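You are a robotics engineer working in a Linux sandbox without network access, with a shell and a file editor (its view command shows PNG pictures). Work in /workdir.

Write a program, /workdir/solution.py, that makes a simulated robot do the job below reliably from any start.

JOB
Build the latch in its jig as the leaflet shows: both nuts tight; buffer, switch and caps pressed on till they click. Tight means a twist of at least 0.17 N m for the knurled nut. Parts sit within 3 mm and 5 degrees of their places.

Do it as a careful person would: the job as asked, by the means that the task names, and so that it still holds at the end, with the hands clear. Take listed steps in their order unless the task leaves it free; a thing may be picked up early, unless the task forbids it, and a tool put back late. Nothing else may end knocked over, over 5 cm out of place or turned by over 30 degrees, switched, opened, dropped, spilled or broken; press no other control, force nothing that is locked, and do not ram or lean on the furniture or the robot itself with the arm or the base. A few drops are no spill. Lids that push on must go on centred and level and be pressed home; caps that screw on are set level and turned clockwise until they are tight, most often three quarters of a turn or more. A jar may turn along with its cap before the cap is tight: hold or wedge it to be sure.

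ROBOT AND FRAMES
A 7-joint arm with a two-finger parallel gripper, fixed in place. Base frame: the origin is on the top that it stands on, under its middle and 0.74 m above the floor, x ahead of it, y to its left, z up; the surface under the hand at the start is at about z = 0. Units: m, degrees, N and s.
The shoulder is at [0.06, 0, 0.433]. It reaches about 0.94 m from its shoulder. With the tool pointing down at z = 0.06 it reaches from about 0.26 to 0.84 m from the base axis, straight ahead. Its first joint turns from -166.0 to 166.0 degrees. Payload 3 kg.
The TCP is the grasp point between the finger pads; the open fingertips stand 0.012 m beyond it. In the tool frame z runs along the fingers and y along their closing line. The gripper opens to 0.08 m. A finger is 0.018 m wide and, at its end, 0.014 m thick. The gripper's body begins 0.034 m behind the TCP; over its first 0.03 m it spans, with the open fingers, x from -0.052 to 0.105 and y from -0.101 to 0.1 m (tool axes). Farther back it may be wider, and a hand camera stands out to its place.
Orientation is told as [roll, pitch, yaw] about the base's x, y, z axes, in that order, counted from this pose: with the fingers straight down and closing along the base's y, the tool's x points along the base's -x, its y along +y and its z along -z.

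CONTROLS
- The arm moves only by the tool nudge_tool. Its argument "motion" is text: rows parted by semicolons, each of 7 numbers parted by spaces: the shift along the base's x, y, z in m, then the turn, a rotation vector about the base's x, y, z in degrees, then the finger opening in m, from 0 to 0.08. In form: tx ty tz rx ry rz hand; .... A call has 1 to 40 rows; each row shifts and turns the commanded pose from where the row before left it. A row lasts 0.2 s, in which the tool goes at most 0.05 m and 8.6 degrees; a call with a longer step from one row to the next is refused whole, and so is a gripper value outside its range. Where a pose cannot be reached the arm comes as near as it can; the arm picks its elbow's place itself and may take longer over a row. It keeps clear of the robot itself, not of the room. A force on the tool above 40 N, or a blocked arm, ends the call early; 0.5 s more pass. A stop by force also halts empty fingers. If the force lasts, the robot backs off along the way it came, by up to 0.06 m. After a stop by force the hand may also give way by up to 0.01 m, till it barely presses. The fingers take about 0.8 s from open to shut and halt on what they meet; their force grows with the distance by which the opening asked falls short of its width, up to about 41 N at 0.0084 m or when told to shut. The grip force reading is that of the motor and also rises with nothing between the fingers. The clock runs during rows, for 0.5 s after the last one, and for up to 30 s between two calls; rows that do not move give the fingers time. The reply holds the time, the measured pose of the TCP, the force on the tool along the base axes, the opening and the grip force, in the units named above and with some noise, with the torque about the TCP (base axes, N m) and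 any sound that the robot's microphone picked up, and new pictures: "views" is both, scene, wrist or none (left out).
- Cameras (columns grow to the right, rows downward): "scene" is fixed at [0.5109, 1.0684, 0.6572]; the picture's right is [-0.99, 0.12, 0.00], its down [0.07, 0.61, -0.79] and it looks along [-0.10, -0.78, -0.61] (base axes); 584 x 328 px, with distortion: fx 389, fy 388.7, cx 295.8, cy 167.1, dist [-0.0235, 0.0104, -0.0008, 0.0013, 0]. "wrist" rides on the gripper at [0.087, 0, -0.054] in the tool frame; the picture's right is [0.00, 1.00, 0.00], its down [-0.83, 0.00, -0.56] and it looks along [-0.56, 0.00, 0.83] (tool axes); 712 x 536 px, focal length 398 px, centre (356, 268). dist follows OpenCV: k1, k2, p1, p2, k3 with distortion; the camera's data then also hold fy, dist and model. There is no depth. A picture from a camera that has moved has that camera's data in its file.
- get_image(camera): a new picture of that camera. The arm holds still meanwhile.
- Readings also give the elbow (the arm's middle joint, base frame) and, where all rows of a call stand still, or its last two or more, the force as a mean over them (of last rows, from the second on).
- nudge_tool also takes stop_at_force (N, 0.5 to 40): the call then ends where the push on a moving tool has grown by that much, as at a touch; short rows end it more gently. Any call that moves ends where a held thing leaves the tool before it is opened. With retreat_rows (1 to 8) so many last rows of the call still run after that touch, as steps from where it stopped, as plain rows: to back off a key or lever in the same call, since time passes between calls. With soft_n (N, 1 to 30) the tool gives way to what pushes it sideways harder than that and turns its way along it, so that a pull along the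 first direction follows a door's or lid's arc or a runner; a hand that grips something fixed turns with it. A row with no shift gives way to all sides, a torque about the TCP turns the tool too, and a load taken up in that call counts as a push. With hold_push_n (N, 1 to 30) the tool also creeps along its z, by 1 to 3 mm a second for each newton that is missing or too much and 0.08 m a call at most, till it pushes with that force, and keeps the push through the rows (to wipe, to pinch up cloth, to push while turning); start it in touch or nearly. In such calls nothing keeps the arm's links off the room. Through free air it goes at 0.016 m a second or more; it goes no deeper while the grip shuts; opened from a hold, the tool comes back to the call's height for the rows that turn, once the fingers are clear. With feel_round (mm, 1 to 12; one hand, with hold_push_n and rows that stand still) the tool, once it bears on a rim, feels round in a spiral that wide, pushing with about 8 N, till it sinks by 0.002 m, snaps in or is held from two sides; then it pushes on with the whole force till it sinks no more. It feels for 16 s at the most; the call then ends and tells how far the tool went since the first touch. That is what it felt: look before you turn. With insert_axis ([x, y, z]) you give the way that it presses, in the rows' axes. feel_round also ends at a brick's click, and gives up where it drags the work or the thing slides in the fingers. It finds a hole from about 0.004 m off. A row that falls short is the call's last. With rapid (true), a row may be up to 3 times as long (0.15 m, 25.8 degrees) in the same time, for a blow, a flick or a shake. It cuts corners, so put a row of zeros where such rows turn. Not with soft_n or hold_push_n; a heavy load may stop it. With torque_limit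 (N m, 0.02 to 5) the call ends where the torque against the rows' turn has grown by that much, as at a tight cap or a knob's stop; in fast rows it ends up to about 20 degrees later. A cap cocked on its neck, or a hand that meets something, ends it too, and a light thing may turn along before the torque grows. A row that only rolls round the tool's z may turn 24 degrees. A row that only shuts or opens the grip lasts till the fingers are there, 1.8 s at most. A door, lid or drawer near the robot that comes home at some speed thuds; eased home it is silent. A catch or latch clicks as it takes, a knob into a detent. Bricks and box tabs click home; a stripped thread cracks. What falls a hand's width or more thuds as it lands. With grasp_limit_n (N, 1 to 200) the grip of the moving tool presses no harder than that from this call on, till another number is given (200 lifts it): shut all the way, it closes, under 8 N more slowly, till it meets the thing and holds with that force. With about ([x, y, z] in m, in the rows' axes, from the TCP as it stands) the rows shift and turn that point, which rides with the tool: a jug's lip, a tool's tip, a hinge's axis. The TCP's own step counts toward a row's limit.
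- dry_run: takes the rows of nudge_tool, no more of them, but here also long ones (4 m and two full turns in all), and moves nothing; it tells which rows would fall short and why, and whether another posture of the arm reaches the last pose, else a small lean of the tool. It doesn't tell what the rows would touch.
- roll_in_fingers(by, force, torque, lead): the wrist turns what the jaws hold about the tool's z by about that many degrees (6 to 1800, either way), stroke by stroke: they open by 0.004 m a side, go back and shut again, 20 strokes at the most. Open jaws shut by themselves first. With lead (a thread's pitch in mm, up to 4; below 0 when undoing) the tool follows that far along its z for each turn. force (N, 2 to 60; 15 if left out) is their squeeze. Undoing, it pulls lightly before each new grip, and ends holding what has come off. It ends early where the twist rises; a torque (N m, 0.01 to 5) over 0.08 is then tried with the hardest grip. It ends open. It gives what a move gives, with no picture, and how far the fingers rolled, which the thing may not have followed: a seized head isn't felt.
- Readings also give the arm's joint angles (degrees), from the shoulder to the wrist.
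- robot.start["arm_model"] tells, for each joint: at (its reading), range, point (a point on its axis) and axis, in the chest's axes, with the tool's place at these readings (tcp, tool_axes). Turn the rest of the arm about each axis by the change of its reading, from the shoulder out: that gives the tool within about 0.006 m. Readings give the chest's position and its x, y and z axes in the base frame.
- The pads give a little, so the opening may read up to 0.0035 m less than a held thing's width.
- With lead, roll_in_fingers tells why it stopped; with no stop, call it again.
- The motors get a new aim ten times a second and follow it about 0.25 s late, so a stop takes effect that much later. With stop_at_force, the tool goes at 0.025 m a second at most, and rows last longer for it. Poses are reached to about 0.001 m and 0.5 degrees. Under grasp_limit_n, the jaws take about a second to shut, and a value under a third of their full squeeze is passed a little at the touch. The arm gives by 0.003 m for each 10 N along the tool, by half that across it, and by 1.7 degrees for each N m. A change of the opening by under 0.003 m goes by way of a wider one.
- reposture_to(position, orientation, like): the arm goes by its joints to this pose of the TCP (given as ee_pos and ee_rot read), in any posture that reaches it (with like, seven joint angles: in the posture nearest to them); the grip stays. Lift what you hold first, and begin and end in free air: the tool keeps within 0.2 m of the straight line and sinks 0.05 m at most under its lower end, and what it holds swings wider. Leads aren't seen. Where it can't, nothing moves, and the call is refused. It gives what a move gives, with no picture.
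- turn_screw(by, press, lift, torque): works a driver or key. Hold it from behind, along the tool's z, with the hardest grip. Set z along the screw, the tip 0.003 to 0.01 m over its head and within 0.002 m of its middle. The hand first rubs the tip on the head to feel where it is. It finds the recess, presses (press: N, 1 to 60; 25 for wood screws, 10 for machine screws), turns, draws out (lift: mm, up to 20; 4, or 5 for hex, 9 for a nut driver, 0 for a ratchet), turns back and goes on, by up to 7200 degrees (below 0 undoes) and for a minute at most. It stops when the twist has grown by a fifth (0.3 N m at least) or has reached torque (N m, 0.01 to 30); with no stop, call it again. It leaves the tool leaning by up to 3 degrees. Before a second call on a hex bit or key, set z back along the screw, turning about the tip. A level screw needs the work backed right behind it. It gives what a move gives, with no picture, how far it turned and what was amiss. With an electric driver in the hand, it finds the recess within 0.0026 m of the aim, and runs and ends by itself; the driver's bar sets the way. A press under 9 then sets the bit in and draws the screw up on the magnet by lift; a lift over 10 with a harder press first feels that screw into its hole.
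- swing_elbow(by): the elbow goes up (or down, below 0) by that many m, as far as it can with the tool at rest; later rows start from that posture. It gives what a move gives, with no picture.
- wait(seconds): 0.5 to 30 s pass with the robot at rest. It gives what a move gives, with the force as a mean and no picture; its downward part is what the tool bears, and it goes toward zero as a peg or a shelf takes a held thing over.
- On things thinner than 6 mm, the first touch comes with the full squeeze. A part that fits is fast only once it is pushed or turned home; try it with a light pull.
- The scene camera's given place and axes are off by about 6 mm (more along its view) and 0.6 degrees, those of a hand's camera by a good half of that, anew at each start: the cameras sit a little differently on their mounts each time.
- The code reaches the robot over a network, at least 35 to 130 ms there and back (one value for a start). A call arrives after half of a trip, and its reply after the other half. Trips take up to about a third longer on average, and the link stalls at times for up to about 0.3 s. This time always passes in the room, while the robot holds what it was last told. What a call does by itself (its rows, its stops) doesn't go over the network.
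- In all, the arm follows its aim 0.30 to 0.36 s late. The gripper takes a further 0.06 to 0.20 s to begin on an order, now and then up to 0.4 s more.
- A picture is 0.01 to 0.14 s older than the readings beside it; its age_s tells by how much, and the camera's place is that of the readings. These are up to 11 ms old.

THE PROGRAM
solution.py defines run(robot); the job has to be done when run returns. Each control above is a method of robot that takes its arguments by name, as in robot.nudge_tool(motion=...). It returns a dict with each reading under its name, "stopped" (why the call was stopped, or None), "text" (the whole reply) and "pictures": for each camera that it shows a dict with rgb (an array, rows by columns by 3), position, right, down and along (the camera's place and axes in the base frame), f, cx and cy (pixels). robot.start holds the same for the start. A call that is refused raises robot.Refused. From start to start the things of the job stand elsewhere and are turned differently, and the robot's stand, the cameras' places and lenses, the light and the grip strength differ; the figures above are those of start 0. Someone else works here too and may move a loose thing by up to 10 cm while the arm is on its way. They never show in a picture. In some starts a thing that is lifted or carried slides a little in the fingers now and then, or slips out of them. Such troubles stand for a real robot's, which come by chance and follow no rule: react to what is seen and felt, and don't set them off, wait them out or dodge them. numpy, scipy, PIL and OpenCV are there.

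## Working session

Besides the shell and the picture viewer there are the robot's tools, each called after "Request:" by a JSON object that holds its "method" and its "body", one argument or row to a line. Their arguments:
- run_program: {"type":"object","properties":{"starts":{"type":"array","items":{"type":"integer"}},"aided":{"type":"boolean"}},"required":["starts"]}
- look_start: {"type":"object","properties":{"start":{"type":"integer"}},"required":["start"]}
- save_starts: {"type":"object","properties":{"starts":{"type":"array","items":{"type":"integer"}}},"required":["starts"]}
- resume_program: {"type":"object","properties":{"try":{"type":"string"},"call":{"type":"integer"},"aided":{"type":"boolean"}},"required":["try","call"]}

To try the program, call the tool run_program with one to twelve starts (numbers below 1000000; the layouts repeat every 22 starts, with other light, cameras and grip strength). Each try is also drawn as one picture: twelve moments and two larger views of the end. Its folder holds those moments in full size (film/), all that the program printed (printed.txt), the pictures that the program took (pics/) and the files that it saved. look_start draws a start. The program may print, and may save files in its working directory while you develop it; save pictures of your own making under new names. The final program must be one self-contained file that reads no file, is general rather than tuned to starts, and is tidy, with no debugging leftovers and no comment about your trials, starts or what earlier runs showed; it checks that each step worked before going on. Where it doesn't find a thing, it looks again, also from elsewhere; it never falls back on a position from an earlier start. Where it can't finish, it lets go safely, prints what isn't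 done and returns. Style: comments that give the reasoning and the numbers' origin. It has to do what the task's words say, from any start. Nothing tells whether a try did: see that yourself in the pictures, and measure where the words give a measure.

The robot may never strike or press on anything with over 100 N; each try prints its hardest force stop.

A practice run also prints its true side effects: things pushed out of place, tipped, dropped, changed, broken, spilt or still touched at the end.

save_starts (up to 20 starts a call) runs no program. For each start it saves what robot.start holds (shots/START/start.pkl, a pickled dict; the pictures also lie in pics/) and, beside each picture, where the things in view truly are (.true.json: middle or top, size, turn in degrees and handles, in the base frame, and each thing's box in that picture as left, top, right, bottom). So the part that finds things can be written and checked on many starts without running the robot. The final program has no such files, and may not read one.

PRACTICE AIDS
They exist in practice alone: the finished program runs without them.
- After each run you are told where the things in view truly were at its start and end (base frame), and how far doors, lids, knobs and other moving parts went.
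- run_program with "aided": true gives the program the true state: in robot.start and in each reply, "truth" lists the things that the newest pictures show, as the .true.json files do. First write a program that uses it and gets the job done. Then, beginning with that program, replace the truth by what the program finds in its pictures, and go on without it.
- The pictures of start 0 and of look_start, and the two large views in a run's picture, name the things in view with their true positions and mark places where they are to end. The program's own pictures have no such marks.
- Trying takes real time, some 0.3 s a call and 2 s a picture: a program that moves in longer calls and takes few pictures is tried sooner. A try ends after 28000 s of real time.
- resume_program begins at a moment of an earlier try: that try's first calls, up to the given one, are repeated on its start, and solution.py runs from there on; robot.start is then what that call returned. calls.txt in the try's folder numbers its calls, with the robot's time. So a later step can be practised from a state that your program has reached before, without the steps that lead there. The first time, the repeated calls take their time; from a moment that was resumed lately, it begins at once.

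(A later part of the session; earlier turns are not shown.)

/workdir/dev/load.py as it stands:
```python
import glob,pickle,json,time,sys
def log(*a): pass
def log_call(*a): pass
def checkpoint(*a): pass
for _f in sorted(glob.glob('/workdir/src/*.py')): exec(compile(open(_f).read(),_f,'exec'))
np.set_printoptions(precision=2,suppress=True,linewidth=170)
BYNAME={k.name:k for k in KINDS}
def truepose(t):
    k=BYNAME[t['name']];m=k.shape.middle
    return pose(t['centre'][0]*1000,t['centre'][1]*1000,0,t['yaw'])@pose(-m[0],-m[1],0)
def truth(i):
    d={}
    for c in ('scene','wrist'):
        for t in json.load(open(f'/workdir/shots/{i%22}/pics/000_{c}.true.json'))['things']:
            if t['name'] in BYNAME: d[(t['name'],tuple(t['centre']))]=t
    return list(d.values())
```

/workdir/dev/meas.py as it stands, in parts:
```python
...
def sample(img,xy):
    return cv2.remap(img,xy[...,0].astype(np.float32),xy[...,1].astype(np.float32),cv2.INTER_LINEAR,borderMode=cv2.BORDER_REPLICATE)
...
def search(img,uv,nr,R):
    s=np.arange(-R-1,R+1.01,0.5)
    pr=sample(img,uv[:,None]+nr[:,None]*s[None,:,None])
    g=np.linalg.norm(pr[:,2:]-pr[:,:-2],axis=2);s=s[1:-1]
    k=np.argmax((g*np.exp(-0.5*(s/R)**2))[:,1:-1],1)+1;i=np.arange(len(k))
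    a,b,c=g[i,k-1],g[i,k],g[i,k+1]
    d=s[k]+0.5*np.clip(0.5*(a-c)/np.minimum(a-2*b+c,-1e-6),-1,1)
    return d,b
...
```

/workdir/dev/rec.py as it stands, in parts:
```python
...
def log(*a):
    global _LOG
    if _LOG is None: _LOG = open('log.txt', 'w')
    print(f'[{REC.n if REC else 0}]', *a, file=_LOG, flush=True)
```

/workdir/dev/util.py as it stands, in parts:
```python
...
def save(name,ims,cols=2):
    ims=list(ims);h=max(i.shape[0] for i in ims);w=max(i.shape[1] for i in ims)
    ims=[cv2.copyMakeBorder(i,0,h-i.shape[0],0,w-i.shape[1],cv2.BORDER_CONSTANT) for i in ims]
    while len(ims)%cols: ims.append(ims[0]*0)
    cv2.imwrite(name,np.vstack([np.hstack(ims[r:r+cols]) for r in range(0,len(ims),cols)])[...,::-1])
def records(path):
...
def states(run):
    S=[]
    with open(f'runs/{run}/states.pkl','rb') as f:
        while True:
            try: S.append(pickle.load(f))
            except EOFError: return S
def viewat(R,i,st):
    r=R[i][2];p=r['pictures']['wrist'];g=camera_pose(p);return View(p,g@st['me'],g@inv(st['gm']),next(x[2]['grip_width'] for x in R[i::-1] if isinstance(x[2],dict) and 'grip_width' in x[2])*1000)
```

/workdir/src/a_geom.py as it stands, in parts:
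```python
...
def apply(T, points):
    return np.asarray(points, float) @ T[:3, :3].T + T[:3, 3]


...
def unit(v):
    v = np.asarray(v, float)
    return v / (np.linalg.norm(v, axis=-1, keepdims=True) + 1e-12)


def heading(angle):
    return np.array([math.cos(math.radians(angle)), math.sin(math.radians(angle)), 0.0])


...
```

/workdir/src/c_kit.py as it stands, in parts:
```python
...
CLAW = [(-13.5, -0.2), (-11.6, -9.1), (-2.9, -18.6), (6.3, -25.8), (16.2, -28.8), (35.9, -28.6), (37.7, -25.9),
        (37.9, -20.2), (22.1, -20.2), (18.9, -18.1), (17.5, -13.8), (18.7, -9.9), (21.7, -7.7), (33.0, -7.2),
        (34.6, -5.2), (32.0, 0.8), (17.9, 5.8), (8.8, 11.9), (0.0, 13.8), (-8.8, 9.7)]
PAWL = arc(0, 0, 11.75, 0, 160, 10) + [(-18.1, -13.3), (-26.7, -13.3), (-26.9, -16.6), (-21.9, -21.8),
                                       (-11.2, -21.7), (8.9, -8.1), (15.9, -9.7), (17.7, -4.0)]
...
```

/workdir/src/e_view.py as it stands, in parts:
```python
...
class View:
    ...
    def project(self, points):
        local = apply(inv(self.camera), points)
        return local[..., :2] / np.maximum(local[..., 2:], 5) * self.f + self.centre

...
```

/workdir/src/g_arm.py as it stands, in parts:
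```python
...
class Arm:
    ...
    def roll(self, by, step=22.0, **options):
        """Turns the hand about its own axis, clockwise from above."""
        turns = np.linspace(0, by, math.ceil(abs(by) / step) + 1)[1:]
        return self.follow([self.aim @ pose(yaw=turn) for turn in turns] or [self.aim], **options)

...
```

```bash
cd /workdir/runs; awk '/first -90/{f=1} f' 019_start31/log.txt | grep -E "turned|twist" | awk '{if($2=="turned") printf "\nT %s %s %s %s %s w%s g%s |", $3,$4,$8,$9,$10,$11,$12; else printf " %s",$5}' | tr -d '[],' | head -26 | cut -c1-230; echo; for s in 23 29 30 41; do grep -E "turned True|twist" 019_start$s/log.txt | awk '{if($2=="turned") printf "\nT %s %s %s g%s |", $3,$4,$10,$12; else printf " %s",$5}' | tr -d '[],'; done
```

```text
T False -90 0.0 -0.02 0.0 w23.9 g7.7 |
T False -90 0.0 -0.01 0.0 w23.9 g7.2 |
T False -90 0.0 0.01 0.01 w24.0 g6.7 |
T False -90 0.05 0.02 -0.01 w23.8 g6.7 |
T False -90 0.04 0.0 0.03 w23.9 g6.7 |
T False -90 0.07 -0.01 0.03 w24.0 g6.6 |
T False -90 0.08 -0.04 0.03 w24.2 g6.6 |
T False -89 0.06 -0.04 0.03 w23.6 g8.4 |
T False -89 0.12 -0.1 0.04 w23.9 g6.6 |
T False -90 0.11 -0.07 0.02 w24.0 g7.2 |
T True 110 -0.01 -0.03 0.02 w23.9 g7.9 | 0.02 -0.01 0.01 0.01 0.0 0.04 0.02 0.04 0.03 0.01 0.02 0.01 -0.03 0.01 0.0 0.04 0.04 0.04 0.0 0.01 0.04 0.02 0.06 0.09 0.03 0.08 0.03 -0.02 0.07 -0.01
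T False -90 0.04 -0.04 0.03 w23.5 g8.9 |
T True 7 0.0 -0.01 -0.07 w24.0 g7.2 | 0.09 0.08 0.13 0.09 0.1 0.11 0.06 0.06 0.08 0.04 0.09 0.06 0.18 0.16 0.13 0.15 0.11 0.11 0.08 0.04 0.02 0.09 0.11 0.16 0.17 0.12 0.07 0.09 0.11 0.03
T True 79 -0.04 -0.04 -0.01 w24.0 g8.4 | 0.04 0.02 0.09 0.19 0.14 0.07 0.12 0.11 0.08 0.07 0.03 -0.03 0.09 0.12 0.17 0.06 0.13 0.11 0.1 0.02 0.04 -0.01 0.04 0.12 0.13 0.13 0.14 0.1 0.07 0.08
T True 75 -0.01 -0.01 -0.04 w23.7 g8.7 | 0.07 0.06 0.02 0.11 0.15 0.15 0.17 0.08 0.07 0.02 0.06 0.07 0.02 0.08 0.14 0.15 0.13 0.1 0.07 0.14 0.08 0.08 0.04 0.05 0.15 0.16 0.16 0.13 0.09 0.13
T True 73 -0.01 0.0 -0.04 w24.2 g8.2 | 0.06 0.04 0.03 -0.02 0.08 0.15 0.13 0.13 0.11 0.09 0.14 0.05 -0.02 -0.04 0.06 0.14 0.19 0.11 0.12 0.06 0.1 0.04 0.08 -0.01 0.09 0.12 0.09 0.06 0.12 0.15
T True 88 -0.02 0.02 -0.02 w24.6 g9.7 | 0.11 0.1 0.06 -0.01 0.03 0.16 0.15 0.16 0.1 0.15 0.12 0.07 0.06 0.04 0.04 0.11 0.14 0.16 0.15 0.13 0.12 0.08 0.05 0.01 0.01 0.08 0.08 0.1 0.12 0.13
T True 70 0.02 -0.02 -0.06 w23.9 g8.2 | -0.03 0.08 0.04 0.04 -0.02 0.06 0.17 0.14 0.1 0.15 0.09 0.12 0.09 0.05 0.06 0.05 0.1 0.17 0.11 0.16 0.1 0.08 0.03 0.03 0.01 0.07 0.1 0.14 0.16 0.14
T False -90 0.0 -0.03 0.13 w24.5 g9.7 |
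T True 158 -0.02 0.0 0.02 w24.3 g8.0 | 0.12 0.11 0.04 0.0 0.06 0.05 0.11 0.14 0.14 0.11 0.14 0.05 0.06 0.07 0.03 0.05 0.12 0.13 0.14 0.13 0.11 0.09 0.1 0.06 0.05 0.05 0.08 0.16 0.15 0.11
T True 69 -0.08 0.0 -0.03 w24.0 g9.0 | 0.12 0.1 0.06 0.06 0.06 0.02 0.04 0.12 0.13 0.11 0.09 0.08 0.08 0.1 -0.06 0.04 0.08 0.15 0.15 0.13 0.12 0.12 0.07 0.07 0.02 0.02 0.08 0.2 0.18 0.12
T True 90 -0.01 -0.03 0.01 w24.4 g9.8 | 0.12 0.09 0.11 0.06 0.05 0.01 0.1 0.19 0.11 0.12 0.12 0.09 0.11 0.06 0.02 0.05 0.04 0.12 0.15 0.16 0.17 0.09 0.07 0.05 0.03 0.02 0.08 0.1 0.13 0.13
T False -90 0.01 0.0 0.09 w24.3 g7.6 |
T True 179 0.02 0.03 -0.05 w24.2 g9.4 | 0.13 0.14 0.12 0.11 0.05 -0.01 0.04 0.11 0.14 0.2 0.13 0.11 0.1 0.06 0.07 0.06 0.02 0.1 0.17 0.12 0.13 0.13 0.12 0.07 0.03 -0.02 0.02 0.12 0.14 0.13
T True -59 0.02 -0.03 -0.03 w24.3 g8.1 |


T True 105 -0.08 g14.4 | 0.13 0.04 0.08 -0.01 0.08 0.11 0.16 0.13 0.18 0.18 0.21 0.2 0.2 0.16 0.16 0.12 0.1 0.07 0.03 0.08 0.16 0.23 0.23 0.18 0.18 0.15 0.12 0.09 0.06 0.08
T True 88 -0.11 g14.2 | 0.11 0.18 0.32
T True 107 -0.05 g12.5 | 0.09 0.16 0.11 0.08 0.01 0.04 0.08 0.15 0.19 0.14 0.18 0.2 0.25
T True 94 -0.04 g16.4 | 0.09 0.07 0.13 0.13 0.16 0.18 0.22 0.22 0.31
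T True 47 -0.05 g17.1 | 0.04 0.1 0.15 0.08 0.17 0.15 0.15 0.22 0.29
T True 58 -0.08 g13.8 | 0.09 0.08 0.13 0.14 0.14 0.14 0.23 0.15 0.23 0.24 0.21 0.19 0.2 0.11 0.1 0.11 0.04 0.06 0.17 0.19 0.22 0.22 0.22 0.16 0.13 0.11 0.1 0.01 0.12 0.11
T True 89 0.01 g13.8 | -0.11 -0.09 -0.02 -0.07 -0.08 -0.01 -0.04 -0.05 -0.05 -0.02 -0.05 -0.05 -0.06 -0.07 -0.02 -0.06 -0.02 -0.03 -0.07 0.0 -0.1 -0.05 -0.04 -0.03 0.01 -0.01 -0.05 -0.05 -0.03 -0.04
T True 175 0.0 g13.5 | 0.08 0.23 0.26
T True 107 -0.09 g11.8 | 0.07 0.1 0.1 0.1 0.07 0.06 0.15 0.15 0.14 0.06 0.2 0.26
T True 105 -0.03 g10.8 | 0.09 0.1 0.12 0.1 0.1 0.1 0.06 0.07 0.08 0.11 0.19 0.2 0.23 0.19 0.22 0.2 0.17 0.13 0.13 0.11 0.05 0.11 0.14 0.23 0.14 0.16 0.22 0.18 0.17 0.12
T True 79 -0.04 g11.1 | 0.12 0.09 0.12 0.19 0.22 0.23 0.25
```

```bash
cd /workdir/runs; grep -A7 "placed forked" 019_start25/log.txt | cut -c1-210|tail -6; echo; grep -A5 "placed forked" 019_start33/log.txt | cut -c1-210|tail -4; echo; grep -A12 "placed spacer" 019_start35/log.txt | cut -c1-210 | tail -11; echo; sed -n 4,8p 019_start38/log.txt | cut -c1-210; sed -n 4,8p 019_start43/log.txt | cut -c1-210; echo; grep -B3 -A3 "twist \[[^,]*, [^,]*, -0.11" 019_start30/log.txt | cut -c1-200; for s in 23 24 25 29 30 31 33 35 38 40 41 43; do grep -m1 shut 019_start$s/log.txt | cut -d' ' -f5; done | tr '\n' ' '
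```

```text
[229] approach pawl False False [233.92  97.78  28.89  -7.97   4.16  29.71] (array([-0.59, -0.19, -0.  ]), 0.81, 2.4) [61.5, 26.8, 26.0, 154.7, -22.3, 33.6, 20.4]
[231] approach pawl True False [233.98  97.92  28.89  -7.41   3.87  29.75] (array([0., 0., 0.]), 0.0, 0.0) [66.9, 33.3, 18.4, 156.0, -29.9, 25.7, 25.5]
[236] approach pawl False False [233.86  97.88  28.89  -8.02   4.19  29.71] (array([-0.05, -0.  , -0.  ]), 0.82, 2.5) [60.6, 27.3, 27.0, 154.4, -23.5, 33.8, 21.6]
[239] approach pawl True False [234.07  97.87  28.89  -7.16   3.74  29.77] (array([0., 0., 0.]), 0.0, 0.0) [65.7, 33.2, 19.4, 156.1, -31.2, 26.1, 26.6]
[243] approach pawl False False [233.8   97.83  28.89  -7.8    4.07  29.72] (array([-0.3 , -0.09, -0.  ]), 0.8, 2.5) [59.8, 27.7, 27.6, 154.2, -24.9, 34.0, 22.7]
[245] approach pawl True False [233.93  97.9   28.89  -7.12   3.72  29.77] (array([0., 0., 0.]), 0.0, 0.0) [65.1, 34.0, 19.5, 155.6, -33.0, 26.3, 27.6]

[134] approach pawl False False [182.8   51.25  28.89 -50.78  23.24  18.97] (array([ 0.48,  0.75, -0.  ]), 0.81, 2.5) [23.4, 21.3, 14.2, 166.1, 36.3, 21.6, 0.3]
[136] approach pawl True False [183.66  51.21  28.89 -49.89  22.94  19.33] (array([-0.03, -0.34,  0.  ]), 0.0, 0.0) [20.4, 32.3, 20.6, 165.2, 42.8, 11.2, -4.7]
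[140] approach pawl False False [183.84  51.21  28.89 -50.52  23.16  19.07] (array([ 0.13,  0.24, -0.  ]), 0.82, 2.5) [22.9, 21.6, 14.4, 165.9, 34.7, 21.3, 1.1]
[142] approach pawl True False [184.12  51.23  28.89 -50.5   23.15  19.08] (array([-0.16, -0.51, -0.  ]), 0.0, 0.0) [20.0, 32.8, 21.3, 165.2, 43.4, 10.4, -4.8]

[212] approach spacer sleeve False False [232.54  71.05  24.     8.95  -5.91  37.54] (array([ 0.86, -0.16, -0.  ]), 0.94, 2.4) [72.7, 28.2, 1.0, 148.3, -6.4, 41.4, 0.2]
[214] approach spacer sleeve True False [232.68  70.84  24.     9.16  -6.05  37.51] (array([0., 0., 0.]), 0.0, 0.0) [72.6, 33.5, -0.3, 151.9, -8.3, 32.4, 1.1]
[222] approach spacer sleeve False False [232.69  71.02  24.     8.98  -5.93  37.53] (array([ 0.63, -0.32, -0.  ]), 0.93, 2.5) [69.9, 28.7, 3.0, 147.8, -8.3, 41.7, 1.5]
[224] approach spacer sleeve True False [232.59  70.84  24.     9.16  -6.05  37.52] (array([0., 0., 0.]), 0.0, 0.0) [71.3, 33.6, 0.6, 151.5, -9.4, 33.0, 1.9]
[231] approach spacer sleeve False False [232.92  71.03  24.     8.97  -5.92  37.54] (array([ 0.55, -0.33, -0.  ]), 0.94, 2.5) [68.2, 28.9, 4.3, 147.7, -9.6, 41.8, 2.2]
[233] approach spacer sleeve True False [232.78  70.88  24.     9.12  -6.02  37.52] (array([0., 0., 0.]), 0.0, 0.0) [68.6, 33.5, 2.6, 151.5, -12.0, 33.3, 3.8]
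[240] approach spacer sleeve False False [232.81  71.07  24.     8.93  -5.9   37.54] (array([ 0.77, -0.24, -0.  ]), 0.93, 2.5) [66.0, 29.0, 6.4, 147.7, -11.7, 42.1, 4.0]
[242] approach spacer sleeve True False [232.83  70.87  24.     9.13  -6.03  37.52] (array([0., 0., 0.]), 0.0, 0.0) [67.7, 33.5, 3.3, 151.5, -13.6, 33.6, 4.9]
[249] approach spacer sleeve False False [232.85  70.98  24.     9.02  -5.96  37.53] (array([ 0.53, -0.09, -0.  ]), 0.93, 2.5) [63.7, 29.4, 7.9, 147.4, -12.8, 42.3, 4.6]
[251] approach spacer sleeve True False [232.94  70.85  24.     9.15  -6.05  37.52] (array([0., 0., 0.]), 0.0, 0.0) [64.3, 33.9, 5.3, 151.3, -16.2, 33.8, 6.6]
[261] approach spacer sleeve False False [232.53  71.01  24.     8.99  -5.94  37.53] (array([ 0.73, -0.03, -0.  ]), 0.93, 2.5) [61.1, 29.1, 9.9, 147.5, -14.6, 42.6, 5.8]

[25] approach back plate False False [174.66  29.24  30.     0.56  -0.37  38.  ] (array([-0.08,  0.28,  0.  ]), 0.89, 2.6) [31.4, 24.6, -1.5, 157.8, 1.1, 35.6, -1.1]
[27] approach back plate True False [174.75  29.34  30.     0.49  -0.33  38.  ] (array([-0.25, -0.16,  0.  ]), 0.85, 1.7) [31.2, 28.5, -1.0, 162.3, 1.4, 27.2, -1.2]
[29] shut 5.8 6 26.0 [0.0, -0.2, 0.7] middle [-0.97 27.15 12.57] moved [-0.27  0.39  0.  ] 0.2 0.58
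[30] TROUBLE there is no room to put the back plate down [212.4  85.9  58.5] 5.8
[30] checkpoint trouble
[42] approach back plate False False [814.43  30.75  29.5    1.74   0.67 -21.99] (array([-0.36, -0.43, -0.  ]), 0.74, 2.5) [26.1, 65.5, 5.4, 74.9, -10.0, 17.9, 3.8]
[44] approach back plate True False [813.84  30.73  29.5    1.86   0.71 -21.99] (array([ 0.76,  0.73, -0.  ]), 0.79, 3.2) [26.7, 75.6, 5.8, 59.7, -9.4, 23.0, 2.5]
[46] shut 5.8 6 29.5 [1.0, -0.3, 0.4] middle [ -1.04 -29.87  14.27] moved [ 1.3  -1.57  0.  ] -0.2 0.79
[47] TROUBLE there is no room to put the back plate down [760.7 415.5  60.1] 5.8
[47] checkpoint trouble

[330] stroke height -0.39 off [ 0.25  0.86 -0.1 ] 666.8 [-22.7, 43.1, 28.8, 129.1, -60.3, 22.5, -137.8]
[330] checkpoint stroke
[333]    stopped: stopped in row 3: the torque grew by the amount asked; the commanded pose is now the measured one
[333]    twist [-0.02, 0.0, -0.11] [-0.1, 0.2, 0.3] 179.6
[334]    stopped: stopped in row 3: the torque grew by the amount asked; the commanded pose is now the measured one
[334]    twist [0.02, 0.04, -0.09] [0.2, -0.3, 0.0] 178.9
[335]    stopped: stopped in row 3: the torque grew by the amount asked; the commanded pose is now the measured one
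25.8 34.5 27.6 42.8 25.4 22.7 42.8 31.0 26.0 24.0 27.8 29.5 
```

```bash
cd /workdir/runs; for s in 23 24 25 29 30 31 33 35 40 41; do echo "== $s"; python3 - $s <<'E'
import re,sys
last='';shut=0
for l in open(f'019_start{sys.argv[1]}/log.txt'):
    m=re.search(r'approach (\w+ ?[a-z]*) ',l)
    if m: last=m.group(1)
    m=re.search(r'grip \S+ \[(.*?)\] moved \[(.*?)\] \[(.*?)\] (\S+)',l)
    if m:
        a=[float(x) for x in m.group(1).split()]
        if abs(a[1])>0.6 or abs(a[2])>1.2 or abs(a[0])>0.6: print('  ',l.split()[0],last,m.group(2),'|',m.group(3),m.group(4))
    if 'left the tool' in l and 'TROUBLE' in l: print('   DROP',l.split()[0],last,l[l.index('row'):][:7],l[l.rindex('['):].strip())
E
done
```

```text
== 23
   [57] sensor switch -0.01  0.01  0.05 |  0.09 -2.32 -0.13 0.85
== 24
== 25
   DROP [38] back plate row 1:  [159.9 751.6  47. ] 0.0
   [102] rubber buffer -0.01  0.06 -1.15 |  0.02 -9.28 -0.   0.82
   DROP [158] flanged bush row 8:  [159.9 551.4  83.2] 0.0
   [208] forked claw -0.49 -0.04  1.5  |  0.19 -5.76  0.15 0.6
== 29
   [133] pawl  0.22 -0.05  0.18 |  0.03 -1.94  1.55 0.8
   [244] knurled nut -0.05  0.07  0.7  | -0.02 -3.42  0.   0.73
== 30
   [181] spacer sleeve -0.01  0.04 -0.46 | -0.1   2.44 -0.   0.71
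== 31
   [805] knurled nut -0.   -0.12 -2.22 |  0.15  0.27 -0.   0.81
== 33
== 35
== 40
   DROP [237] spacer sleeve row 11: [490.8 328.3  64.1] 0.1
   DROP [252] spacer sleeve row 8:  [566.6 315.5  66.7] 0.0
== 41
   [135] forked claw 1.33 0.12 0.65 | -0.14  1.25  3.15 0.49
   DROP [163] coil spring row 7:  [572.9 173.   84.5] 0.0
   [213] spacer sleeve -0.   -0.07  1.54 | -0.12  1.42 -0.   0.68
   [228] spacer sleeve -0.01 -0.08  0.78 | -0.09 -0.01 -0.   0.89
   DROP [271] knurled nut row 19: [514.1  61.4  94. ] 0.0
   DROP [287] knurled nut row 1:  [373.   63.6  50.5] 0.0
```

```bash
cd /workdir/runs; grep -A7 "^\[158\] TROUBLE" 019_start25/log.txt | grep -E "approach|shut" | head -2| cut -c1-170; grep -A7 "^\[163\] TROUBLE" 019_start41/log.txt | grep -E "approach|shut"| head -2 | cut -c1-170; grep -A7 -E "^\[(237|252)\] TROUBLE" 019_start40/log.txt | grep -E "approach" | cut -c1-170;  grep -A7 -E "^\[(271|287)\] TROUBLE" 019_start41/log.txt | grep -E "approach" | cut -c1-170; sed -n '/^\[88\]/,/^\[130\]/p' 019_start25/log.txt | grep -v checkp | cut -c1-190; sed -n '/^\[333\]/,/^\[366\]/p' 019_start30/log.txt | grep -v stopped | awk '{printf "%s/%s ",$5,$9}'; for s in 23 29 30; do grep "placed" 019_start$s/log.txt | awk '{for(i=1;i<=NF;i++) if($i=="support") printf "%s:%s ",$4,$(i+1)}'; echo; done
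```

```text
[167] approach flanged bush False True [666.46  75.35  20.    54.65  -0.    -0.  ] (array([-0.67,  0.03,  0.  ]), 0.94, 2.6) [51.0, 56.5, 26.8, 93.1, -36.8, 39.6, -33.6]
[169] approach flanged bush True True [666.32  75.41  20.    54.59   0.     0.  ] (array([ 0.07,  0.11, -0.  ]), 0.89, 3.4) [52.7, 62.0, 24.8, 89.8, -38.1, 36.9, -33.3]
[172] approach coil spring False True [307.09  31.89  14.     8.11   0.     0.  ] (array([ 0.4 ,  0.14, -0.  ]), 0.83, 2.5) [35.6, 26.5, -6.6, 164.8, -13.8, -11.7, 3.5]
[174] approach coil spring True True [307.51  31.87  14.     8.13   0.     0.  ] (array([0.03, 0.4 , 0.  ]), 0.88, 3.3) [36.7, 39.5, -6.6, 159.3, -12.3, -19.1, 3.5]
[245] approach spacer sleeve False True [628.74  33.21  21.    66.79  -0.    -0.  ] (array([-0.69, -0.24, -0.  ]), 0.93, 2.5) [21.5, 46.9, 11.2, 105.2, -16.4, 29.5, -56.2
[247] approach spacer sleeve True True [628.04  33.23  21.    66.77  -0.    -0.  ] (array([ 0.28,  0.46, -0.  ]), 0.94, 3.4) [22.8, 53.6, 9.7, 101.6, -17.5, 26.3, -55.4]
[262] approach spacer sleeve False True [622.38  33.02  21.    86.98  -0.     0.  ] (array([ 0.39,  0.31, -0.  ]), 0.96, 2.5) [18.8, 47.0, 13.6, 106.0, -20.5, 29.5, -73.9
[264] approach spacer sleeve True True [622.88  33.03  21.    86.97   0.    -0.  ] (array([-0.15,  0.04, -0.  ]), 0.94, 3.4) [20.3, 53.3, 11.9, 102.4, -21.8, 26.6, -73.0]
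[280] approach knurled nut False True [318.88  11.48  21.    48.52  -0.    -0.  ] (array([-0.2 ,  0.19, -0.  ]), 0.76, 2.4) [15.8, 25.5, -11.3, 162.5, -31.5, -9.1, -22.9]
[282] approach knurled nut True True [318.72  11.52  21.    48.48  -0.    -0.  ] (array([ 0.08,  0.19, -0.  ]), 0.71, 3.2) [19.4, 38.4, -13.1, 157.1, -28.8, -16.8, -22.9]
[296] approach knurled nut False True [398.93   1.24  21.   108.76  -0.     0.  ] (array([-0.7 , -0.33, -0.  ]), 0.76, 2.4) [-16.7, 28.8, 8.3, 147.7, -46.9, 5.2, -72.6]
[298] approach knurled nut True True [398.22   1.2   21.   108.8   -0.    -0.  ] (array([-0.33,  0.31, -0.  ]), 0.7, 3.2) [-6.4, 38.9, -2.4, 142.3, -51.7, -2.1, -66.6]
-0.11]/179.6 -0.09]/178.9 -0.02]/178.6 -0.07]/178.3 -0.08]/178.3 -0.01]/177.8 -0.04]/177.7 -0.05]/177.6 -0.05]/177.5 -0.02]/177.5 -0.05]/177.4 -0.05]/177.3 -0.06]/177.3 -0.07]/177.2 -0.02]/176.9 -0.06]/176.6 -0.02]/176.6 -0.03]/176.5 -0.07]/176.2 0.0]/176.2 -0.1]/176.1 -0.05]/176.0 -0.04]/175.7 -0.03]/175.7 0.01]/175.6 -0.01]/175.6 -0.05]/175.6 -0.05]/175.6 -0.03]/175.5 -0.04]/175.5 [0.2,/-0.01, off/0.6 / 0.08]/177.3 0.23]/174.6 0.26]/171.4 [-0.68/0.78 / False/21. True/21. 25.3/middle 0./0.05 -0.3/ 67.14/] 0.41/-0.28 nut/ 5.8/[-0.04, off/] / [0.2,/0.01, off/] / [0.2,/0.0, off/5.2 / [0.5,/-0.01, off/3.9 / [0.8,/0.01, off/3.3 / [-0.7,/0.0, off/2.6 / [0.0,/0.03, off/2.6 / [0.7,/0.0, off/1.7 / [-0.3,/0.01, off/0.6 / 0.07]/177.7 0.1]/174.9 0.1]/171.8 0.1]/168.9 0.07]/165.9 0.06]/162.7 0.15]/159.8 0.15]/157.1 0.14]/153.8 0.06]/150.7 0.2]/147.9 0.26]/144.9 [-0.49/0.75 / False/19.81 True/19.81 24.9/middle 0.25/[ [331.13/45.58 False/17. True/17. 25.2/middle 0./-0. -0.32/ 62.73/early -0.76/0.3 lever/ 0./0.2 axes)/1.33] [-0.52/0.87 / False/16. True/16. 25.1/middle 0./0.01 -0.29/ 62.26/early 1.03/-0.15 cap/ [-3.2,/ /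 [-5.1,/ [-0.7/1.0 / False/17.61 True/17.61 25.1/middle 0./0.01 [471.99/-6.11 False/16. True/16. 24.8/middle 0./moved -0.4/ 66.74/early 0.45/0.22] cap/ [1.5,/ / [0.1,/ [-0.6/support / / plate:0.9 switch:0.85 buffer:1.0 bush:0.79 bush:0.81 claw:0.52 [-0.31:0.86 spring:0.76 spring:0.81 sleeve:0.96 sleeve:0.98 plate:0.81 nut:0.76 nut:0.8 lever:0.86 cap:0.94 cap:0.97 
plate:0.83 switch:0.8 buffer:0.96 bush:0.79 bush:0.9 claw:0.75 [:0.82 spring:0.73 spring:0.87 sleeve:0.98 sleeve:0.98 plate:0.77 nut:0.67 nut:0.8 lever:0.81 cap:0.99 cap:0.97 
plate:0.82 switch:0.88 buffer:1.0 bush:0.79 bush:0.95 claw:0.72 [0.42:0.81 spring:0.82 spring:0.91 sleeve:0.85 sleeve:0.74 plate:0.65 nut:0.78 nut:0.75 lever:0.87 cap:1.0 cap:0.94 
```

```bash
cd /workdir; cat > /tmp/a.py <<'E'
exec(open('/workdir/dev/util.py').read())
def outline(L):
    L=np.array(L,float);S=np.roll(L,-1,0)-L
    P=[];N=[]
    for a,s in zip(L,S):
        n=int(np.linalg.norm(s)*5)+1
        P.append(a+s*np.linspace(0,1,n,endpoint=False)[:,None]);N.append(np.tile(unit([s[1],-s[0]]),(n,1)))
    return np.vstack(P)
for name,L in (('claw',CLAW),('pawl',PAWL)):
  P=outline(L)
  for ang in range(0,180,12):
    c=heading(ang)[:2];t=np.array([-c[1],c[0]]);u=P@t;v=P@c;best=None
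    for o in np.arange(-30,30,1.):
        k=abs(u-o)<=9
        if k.sum()<20: continue
        hi,lo=v[k].max(),v[k].min()
        a=u[k&(v>hi-0.6)];b=u[k&(v<lo+0.6)]
        miss=max(0,a.min()-b.max(),b.min()-a.max())
        # slope at a pad's edge
        k2=abs(u-o)<=11;sl=max(v[k2].max()-hi,lo-v[k2].min())/2
        cost=miss/(hi-lo)*3+sl
        if hi-lo>10 and (best is None or cost<best[0]): best=(round(cost,2),round(miss,1),round(sl,2),(t*o+c*(hi+lo)/2).round(1),round(hi-lo,1))
    print(name,ang,*best)
R=records('runs/019_start24');S=states('019_start24');st=S[0][2]
ims=[]
for i,r in enumerate(R[:30]):
    if isinstance(r[2],dict) and (r[2].get('pictures') or {}).get('wrist') and i>4 and len(ims)<4:
        v=viewat(R,i,st);x,y=np.meshgrid(np.arange(-110,110,.33),np.arange(58,-58,-.33))
        ims.append(v.sample(v.rgb,v.project(apply(st['jig'],np.dstack([x,y,0*x+24])))))
save('pics/n3.png',ims,2)
E
python3 /tmp/a.py
```

```text
claw 0 0.06 1.0 0.0 [10.6 -9. ] 48.1
claw 12 0.13 2.0 0.0 [ 12.7 -12.6] 46.0
claw 24 0.31 0 0.31 [ 18.5 -18. ] 40.0
claw 36 0.26 1.1 0.18 [ 18.9 -14.7] 39.4
claw 48 0.07 0.0 0.07 [ 19.3 -13. ] 37.5
claw 60 0.14 0 0.14 [-2.5 -0.2] 32.3
claw 72 0.03 0 0.03 [ 23.9 -13.8] 33.5
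claw 84 0.23 0 0.23 [ 28.8 -13.1] 33.4
claw 96 0.43 0.0 0.43 [-4.3 -6.9] 40.2
claw 108 0.37 0.6 0.33 [ 1.1 -9.8] 45.6
claw 120 0.54 0 0.54 [ -2.7 -13.3] 46.0
claw 132 0.26 5.1 0.0 [16.7 -6.6] 58.4
claw 144 0.0 0 0.0 [17.5 -4. ] 58.7
claw 156 0.02 0.4 0.0 [14.9 -6.7] 57.2
claw 168 0.11 1.7 0.0 [10.6 -2.3] 48.1
pawl 0 0.38 0 0.38 [-0.1 13. ] 22.0
pawl 12 0.0 0 0.0 [ -3.2 -17. ] 46.2
pawl 24 0.09 0 0.09 [-10.9   0.6] 42.8
pawl 36 0.0 0 0.0 [ -4.4 -10.6] 43.5
pawl 48 0.0 0 0.0 [ -1.2 -11.8] 42.6
pawl 60 0.27 3.7 0.0 [-10.6  -4.4] 41.5
pawl 72 0.31 0 0.31 [ 2.8 -7.4] 35.8
pawl 84 0.53 4.8 0.11 [-0.6 -5.5] 34.5
pawl 96 0.43 0 0.43 [12.9  1.2] 22.2
pawl 108 0.0 0 0.0 [4.2 0.1] 25.9
pawl 120 0.48 3.3 0.07 [-4.9 -3.5] 24.5
pawl 132 0.14 0 0.14 [-8.2 -7.3] 23.1
pawl 144 0.0 0 0.0 [8.  5.3] 30.3
pawl 156 0.0 0 0.0 [5.5 4.1] 30.2
pawl 168 0.18 0 0.18 [ 2.3 -0.5] 31.7
```

View /workdir/pics/n3.png

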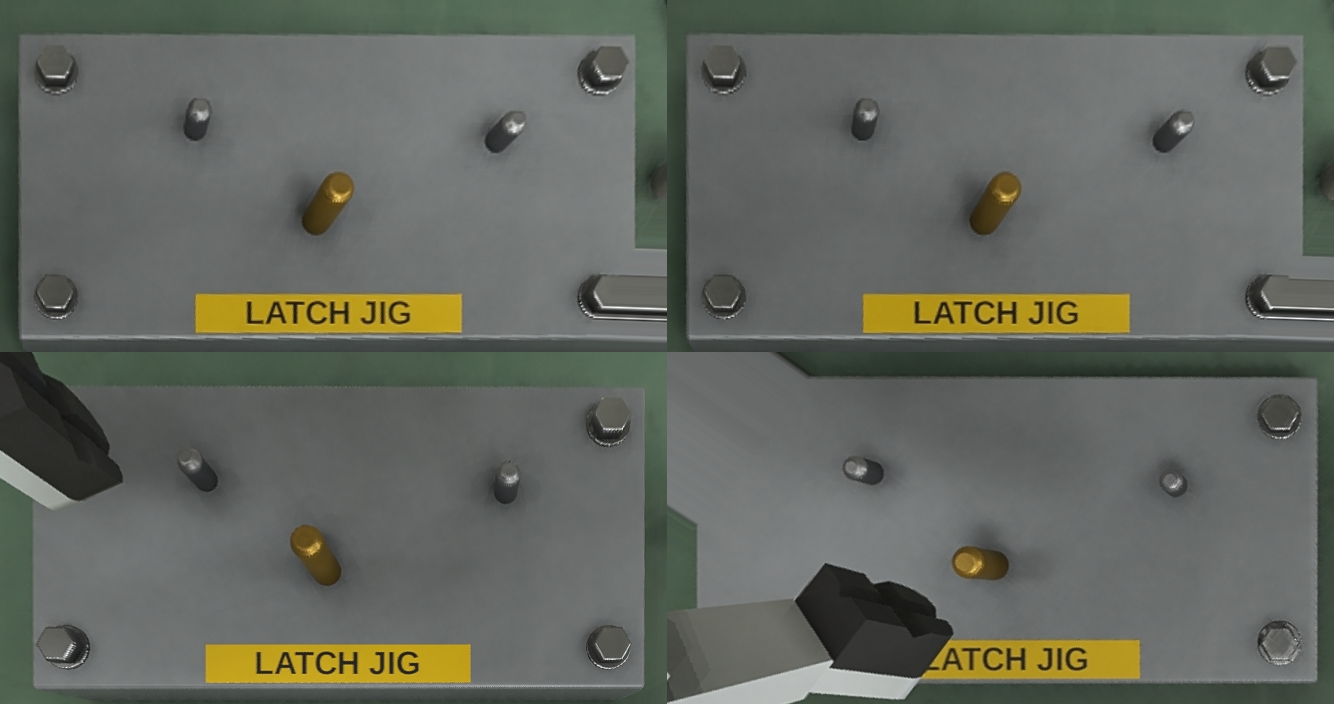

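```bash
cd /workdir; ls; ls src dev; wc -l src/* dev/*; nproc; free -g; df -h . | tail -1; cat build.sh; cat src/a_geom.py src/b_shape.py
```

```text
__pycache__
build.sh
dev
pics
runs
shots
solution.py
src
start0
dev:
ba.py
ba2.py
ba3.py
base.py
cal0.npy
cal0b.npy
cal0c.npy
ed.py
ex.py
jigs.pkl
kin.py
load.py
main_mech.py
main_survey.py
meas.py
mk_state.py
rec.py
shapefit.py
state.py
t_bias.py
t_find.py
t_jig.py
util.py
x1.py
x2.py
x3.py

src:
a_geom.py
b_shape.py
c_kit.py
d_hand.py
e_view.py
f_find.py
g_arm.py
h_room.py
i_look.py
j_handle.py
k_build.py
    77 src/a_geom.py
   147 src/b_shape.py
   116 src/c_kit.py
    36 src/d_hand.py
   219 src/e_view.py
   149 src/f_find.py
   148 src/g_arm.py
   113 src/h_room.py
   160 src/i_look.py
   221 src/j_handle.py
   205 src/k_build.py
    31 dev/ba.py
    39 dev/ba2.py
    61 dev/ba3.py
    31 dev/base.py
     1 dev/cal0.npy
     1 dev/cal0b.npy
     1 dev/cal0c.npy
     6 dev/ed.py
    16 dev/ex.py
    13 dev/jigs.pkl
    34 dev/kin.py
    16 dev/load.py
    40 dev/main_mech.py
    14 dev/main_survey.py
    65 dev/meas.py
    10 dev/mk_state.py
    28 dev/rec.py
    58 dev/shapefit.py
     1 dev/state.py
    23 dev/t_bias.py
    31 dev/t_find.py
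    19 dev/t_jig.py
    35 dev/util.py
    20 dev/x1.py
    26 dev/x2.py
    17 dev/x3.py
  2228 total
2
               total        used        free      shared  buff/cache   available
Mem:               3           0           3           0           0           3
Swap:              0           0           0
/dev/vda        252G  1.8G   80G   3% /
#!/bin/bash
# build.sh [dev files...]
cd /workdir
python3 - "$@" <<'PY'
import glob,sys
parts=[open(f).read().strip('\n') for f in sorted(glob.glob('src/*.py'))+sys.argv[1:]]
open('solution.py','w').write('\n\n\n'.join(parts)+'\n')
PY
python3 -m py_compile solution.py && wc -l solution.py
import itertools
import math

import cv2
import numpy as np
from scipy.spatial.transform import Rotation

# Lengths are millimetres and angles degrees throughout; only the calls to the robot use metres.
# A pose is a 4 x 4 matrix. Heights count from the bench, which touch puts 0.4 mm over the base's origin.
ORIGIN = np.array([0.0, 0.0, 0.4])


def pose(x=0.0, y=0.0, z=0.0, yaw=0.0):
    c, s = math.cos(math.radians(yaw)), math.sin(math.radians(yaw))
    return np.array([[c, -s, 0, x], [s, c, 0, y], [0, 0, 1, z], [0, 0, 0, 1.0]])


def screw(shift=(0, 0, 0), turn=(0, 0, 0)):
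    """The pose with this origin and this rotation vector."""
    T = np.eye(4)
    T[:3, :3] = cv2.Rodrigues(np.radians(np.asarray(turn, float)))[0]
    T[:3, 3] = shift
    return T


def inv(T):
    U = np.eye(4)
    U[:3, :3] = T[:3, :3].T
    U[:3, 3] = -T[:3, :3].T @ T[:3, 3]
    return U


def apply(T, points):
    return np.asarray(points, float) @ T[:3, :3].T + T[:3, 3]


def shifted(T, x=0.0, y=0.0, z=0.0):
    return pose(x, y, z) @ T


def turn_between(A, B):
    """Rotation vector, in the outer frame's axes, that turns pose A into pose B."""
    return Rotation.from_matrix(B[:3, :3] @ A[:3, :3].T).as_rotvec(degrees=True)


def yaw_of(T):
    return math.degrees(math.atan2(T[1, 0] - T[0, 1], T[0, 0] + T[1, 1]))


def lean_of(T):
    return math.degrees(math.acos(np.clip(T[2, 2], -1, 1)))


def wrap(angle, period=360.0):
    return (angle + period / 2) % period - period / 2


def unit(v):
    v = np.asarray(v, float)
    return v / (np.linalg.norm(v, axis=-1, keepdims=True) + 1e-12)


def heading(angle):
    return np.array([math.cos(math.radians(angle)), math.sin(math.radians(angle)), 0.0])


def arc(x, y, r, start, end, n):
    a = np.radians(np.linspace(start, end, n))
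    return list(zip(x + r * np.cos(a), y + r * np.sin(a)))


def hole(x, y, r):
    return arc(x, y, r, 360, 15, 24)


def rectangle(x0, y0, x1, y1):
    return [(x0, y0), (x1, y0), (x1, y1), (x0, y1)]
# ---------------------------------------------------------------------------------------------
# Shapes
# ---------------------------------------------------------------------------------------------

def edge_rows(points, tangent, normal_a, normal_b):
    """Edge samples: place, direction and the normals of the two faces that meet there."""
    return np.hstack([np.broadcast_to(np.asarray(v, float), points.shape)
                      for v in (points, tangent, normal_a, normal_b)])


class Prism:
    """An outline (counter-clockwise) with holes (clockwise), drawn up from z0 to z1."""

    def __init__(self, z0, z1, *loops):
        self.z0, self.z1 = z0, z1
        self.loops = [np.array(loop, float) for loop in loops]

    def edges(self, step):
        rows = []
        for loop in self.loops:
            sides = np.roll(loop, -1, 0) - loop
            along = np.c_[unit(sides), np.zeros(len(loop))]
            out = np.cross(along, (0, 0, 1))
            for i, (corner, side) in enumerate(zip(loop, sides)):
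                n = max(1, round(np.linalg.norm(side) / step))
                xy = corner + side * (np.arange(n)[:, None] + 0.5) / n
                rows.append(edge_rows(np.c_[xy, np.full(n, self.z1)], along[i], (0, 0, 1), out[i]))
                rows.append(edge_rows(np.c_[xy, np.full(n, self.z0)], along[i], (0, 0, -1), out[i]))
                z = np.arange(self.z0 + step, self.z1 - step / 2, step)
                if len(z) and along[i - 1] @ out[i] > 0:
                    rows.append(edge_rows(np.c_[np.tile(corner, (len(z), 1)), z], (0, 0, 1), out[i - 1], out[i]))
        return np.vstack(rows)

    def faces(self):
        """Lists of loops that together cover the solid in any picture."""
        tops = [np.c_[loop, np.full(len(loop), self.z1)] for loop in self.loops]
        faces = [tops]
        for top in tops:
            foot = top - (0, 0, self.z1 - self.z0)
            faces += [[quad] for quad in np.stack([top, np.roll(top, 1, 0), np.roll(foot, 1, 0), foot], 1)]
        return faces

    def height(self, x, y):
        inside = np.zeros(x.shape, bool)
        for loop in self.loops:
            for (ax, ay), (bx, by) in zip(loop, np.roll(loop, -1, 0)):
                if ay != by:
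                    inside ^= ((ay > y) != (by > y)) & (x < ax + (y - ay) * (bx - ax) / (by - ay))
        return inside * self.z1


class Turned:
    """A profile of (radius, z), from the foot's rim upward and then inward, spun about a vertical axis."""

    def __init__(self, x, y, *profile):
        self.centre = np.array([x, y, 0.0])
        self.profile = np.array(profile, float)

    def ring(self, n, phase=0.0):
        a = (np.arange(n) + phase) * 2 * np.pi / n
        return np.c_[np.cos(a), np.sin(a), np.zeros(n)]

    def edges(self, step):
        up = np.array([0, 0, 1.0])
        runs = unit(np.diff(self.profile, axis=0))
        normals = [(0, -1)] + [(dz, -dr) for dr, dz in runs] + [(0, -1)]
        rows = []
        for (r, z), a, b in zip(self.profile, normals, normals[1:]):
            if r > 0:
                out = self.ring(max(12, round(2 * np.pi * r / step)))
                rows.append(edge_rows(self.centre + r * out + z * up, np.cross(up, out),
                                      a[0] * out + a[1] * up, b[0] * out + b[1] * up))
        out, before, after = self.ring(36), self.ring(36, -0.5), self.ring(36, 0.5)
        for (r0, z0), (r1, z1), (dr, dz) in zip(self.profile, self.profile[1:], runs):
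            n = int((z1 - z0) / step)
            for s in (np.arange(n) + 0.5) / max(n, 1):
                rows.append(edge_rows(self.centre + (r0 + s * (r1 - r0)) * out + (z0 + s * (z1 - z0)) * up,
                                      dr * out + dz * up, dz * before - dr * up, dz * after - dr * up))
        return np.vstack(rows)

    def faces(self):
        rings = [self.centre + r * self.ring(16) + (0, 0, z) for r, z in self.profile]
        return [[quad] for a, b in zip(rings, rings[1:])
                for quad in np.stack([a, np.roll(a, 1, 0), np.roll(b, 1, 0), b], 1)]

    def height(self, x, y):
        r = np.hypot(x - self.centre[0], y - self.centre[1])
        top = np.zeros(r.shape)
        for (r0, z0), (r1, z1) in zip(self.profile, self.profile[1:]):
            if r1 < r0:
                top = np.maximum(top, ((r <= r0) & (r >= r1)) * (z0 + (r - r0) * (z1 - z0) / (r1 - r0)))
        return top


class Shape:
    """A rigid thing with its foot at z = 0: edges to fit, faces to draw, a height map to hide and hit things."""
    CELL = 0.25

    def __init__(self, *solids, step=1.0, marks=(), creases=True):
        self.solids = solids
        rows = np.vstack([solid.edges(step) for solid in solids + tuple(marks)])
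        self.points, self.tangent, self.normal_a, self.normal_b = np.hsplit(rows, 4)
        self.sharp = ((self.normal_a * self.normal_b).sum(1) < 0.75) & creases
        self.low, self.high = self.points.min(0), self.points.max(0)
        self.middle = (self.low + self.high) / 2
        self.radius = np.linalg.norm((self.points - self.middle)[:, :2], axis=1).max()
        self.corner = self.low[:2] - 1
        x, y = np.meshgrid(*[np.arange(a, b + 1, self.CELL) for a, b in zip(self.corner, self.high)])
        self.top = np.max([solid.height(x, y) for solid in solids], axis=0).astype(np.float32)
        self.area = (self.top > 0).sum() * self.CELL ** 2
        # Points on the edges and the tops, to keep the hand away from.
        tops = np.dstack([x, y, self.top])[::16, ::16].reshape(-1, 3)
        skin = np.vstack([self.points, tops[tops[:, 2] > 0]])
        self.skin = skin[np.unique(np.rint(skin / (1, 1, 3)), axis=0, return_index=True)[1]]
        faces = [face for solid in solids for face in solid.faces()]
        self.vertices = np.vstack([loop for face in faces for loop in face])
        ends = iter(np.cumsum([len(loop) for face in faces for loop in face]))
        self.faces = [[slice(end - len(loop), end) for loop, end in zip(face, ends)] for face in faces]

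    def contains(self, points):
        ij = np.rint((points[..., :2] - self.corner) / self.CELL).astype(int)
        i = np.clip(ij[..., 0], 0, self.top.shape[1] - 1)
        j = np.clip(ij[..., 1], 0, self.top.shape[0] - 1)
        return (points[..., 2] > 0) & (points[..., 2] < self.top[j, i])

    def hides(self, points, eye):
        """Which of these points (own frame) the shape hides from the eye."""
        way = unit(eye - points)
        way[np.abs(way) < 1e-6] = 1e-6
        a, b = (self.low - points) / way, (self.high - points) / way
        enter, leave = np.maximum(np.minimum(a, b).max(1), 0), np.maximum(a, b).min(1)
        hidden = np.zeros(len(points), bool)
        k = np.flatnonzero(leave > enter)
        if len(k):
            t = enter[k, None] + (leave - enter)[k, None] * np.linspace(0, 1, 40)
            hidden[k] = self.contains(points[k, None] + way[k, None] * t[..., None]).any(1)
        return hidden

    def seen_edges(self, eye):
        """Indices of the edge samples that show from the eye (own frame), and which are outlines."""
        sight = eye - self.points
        a, b = (self.normal_a * sight).sum(1) > 0, (self.normal_b * sight).sum(1) > 0
        k = np.flatnonzero((a != b) | (a & self.sharp))
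        # Lift the samples off the surface so that the height map's cells do not hide them.
        lifted = self.points[k] + 0.45 * unit(self.normal_a[k] + self.normal_b[k]) + 0.3 * unit(sight[k])
        k = k[~self.hides(lifted, eye)]
        return k, (a != b)[k]
```

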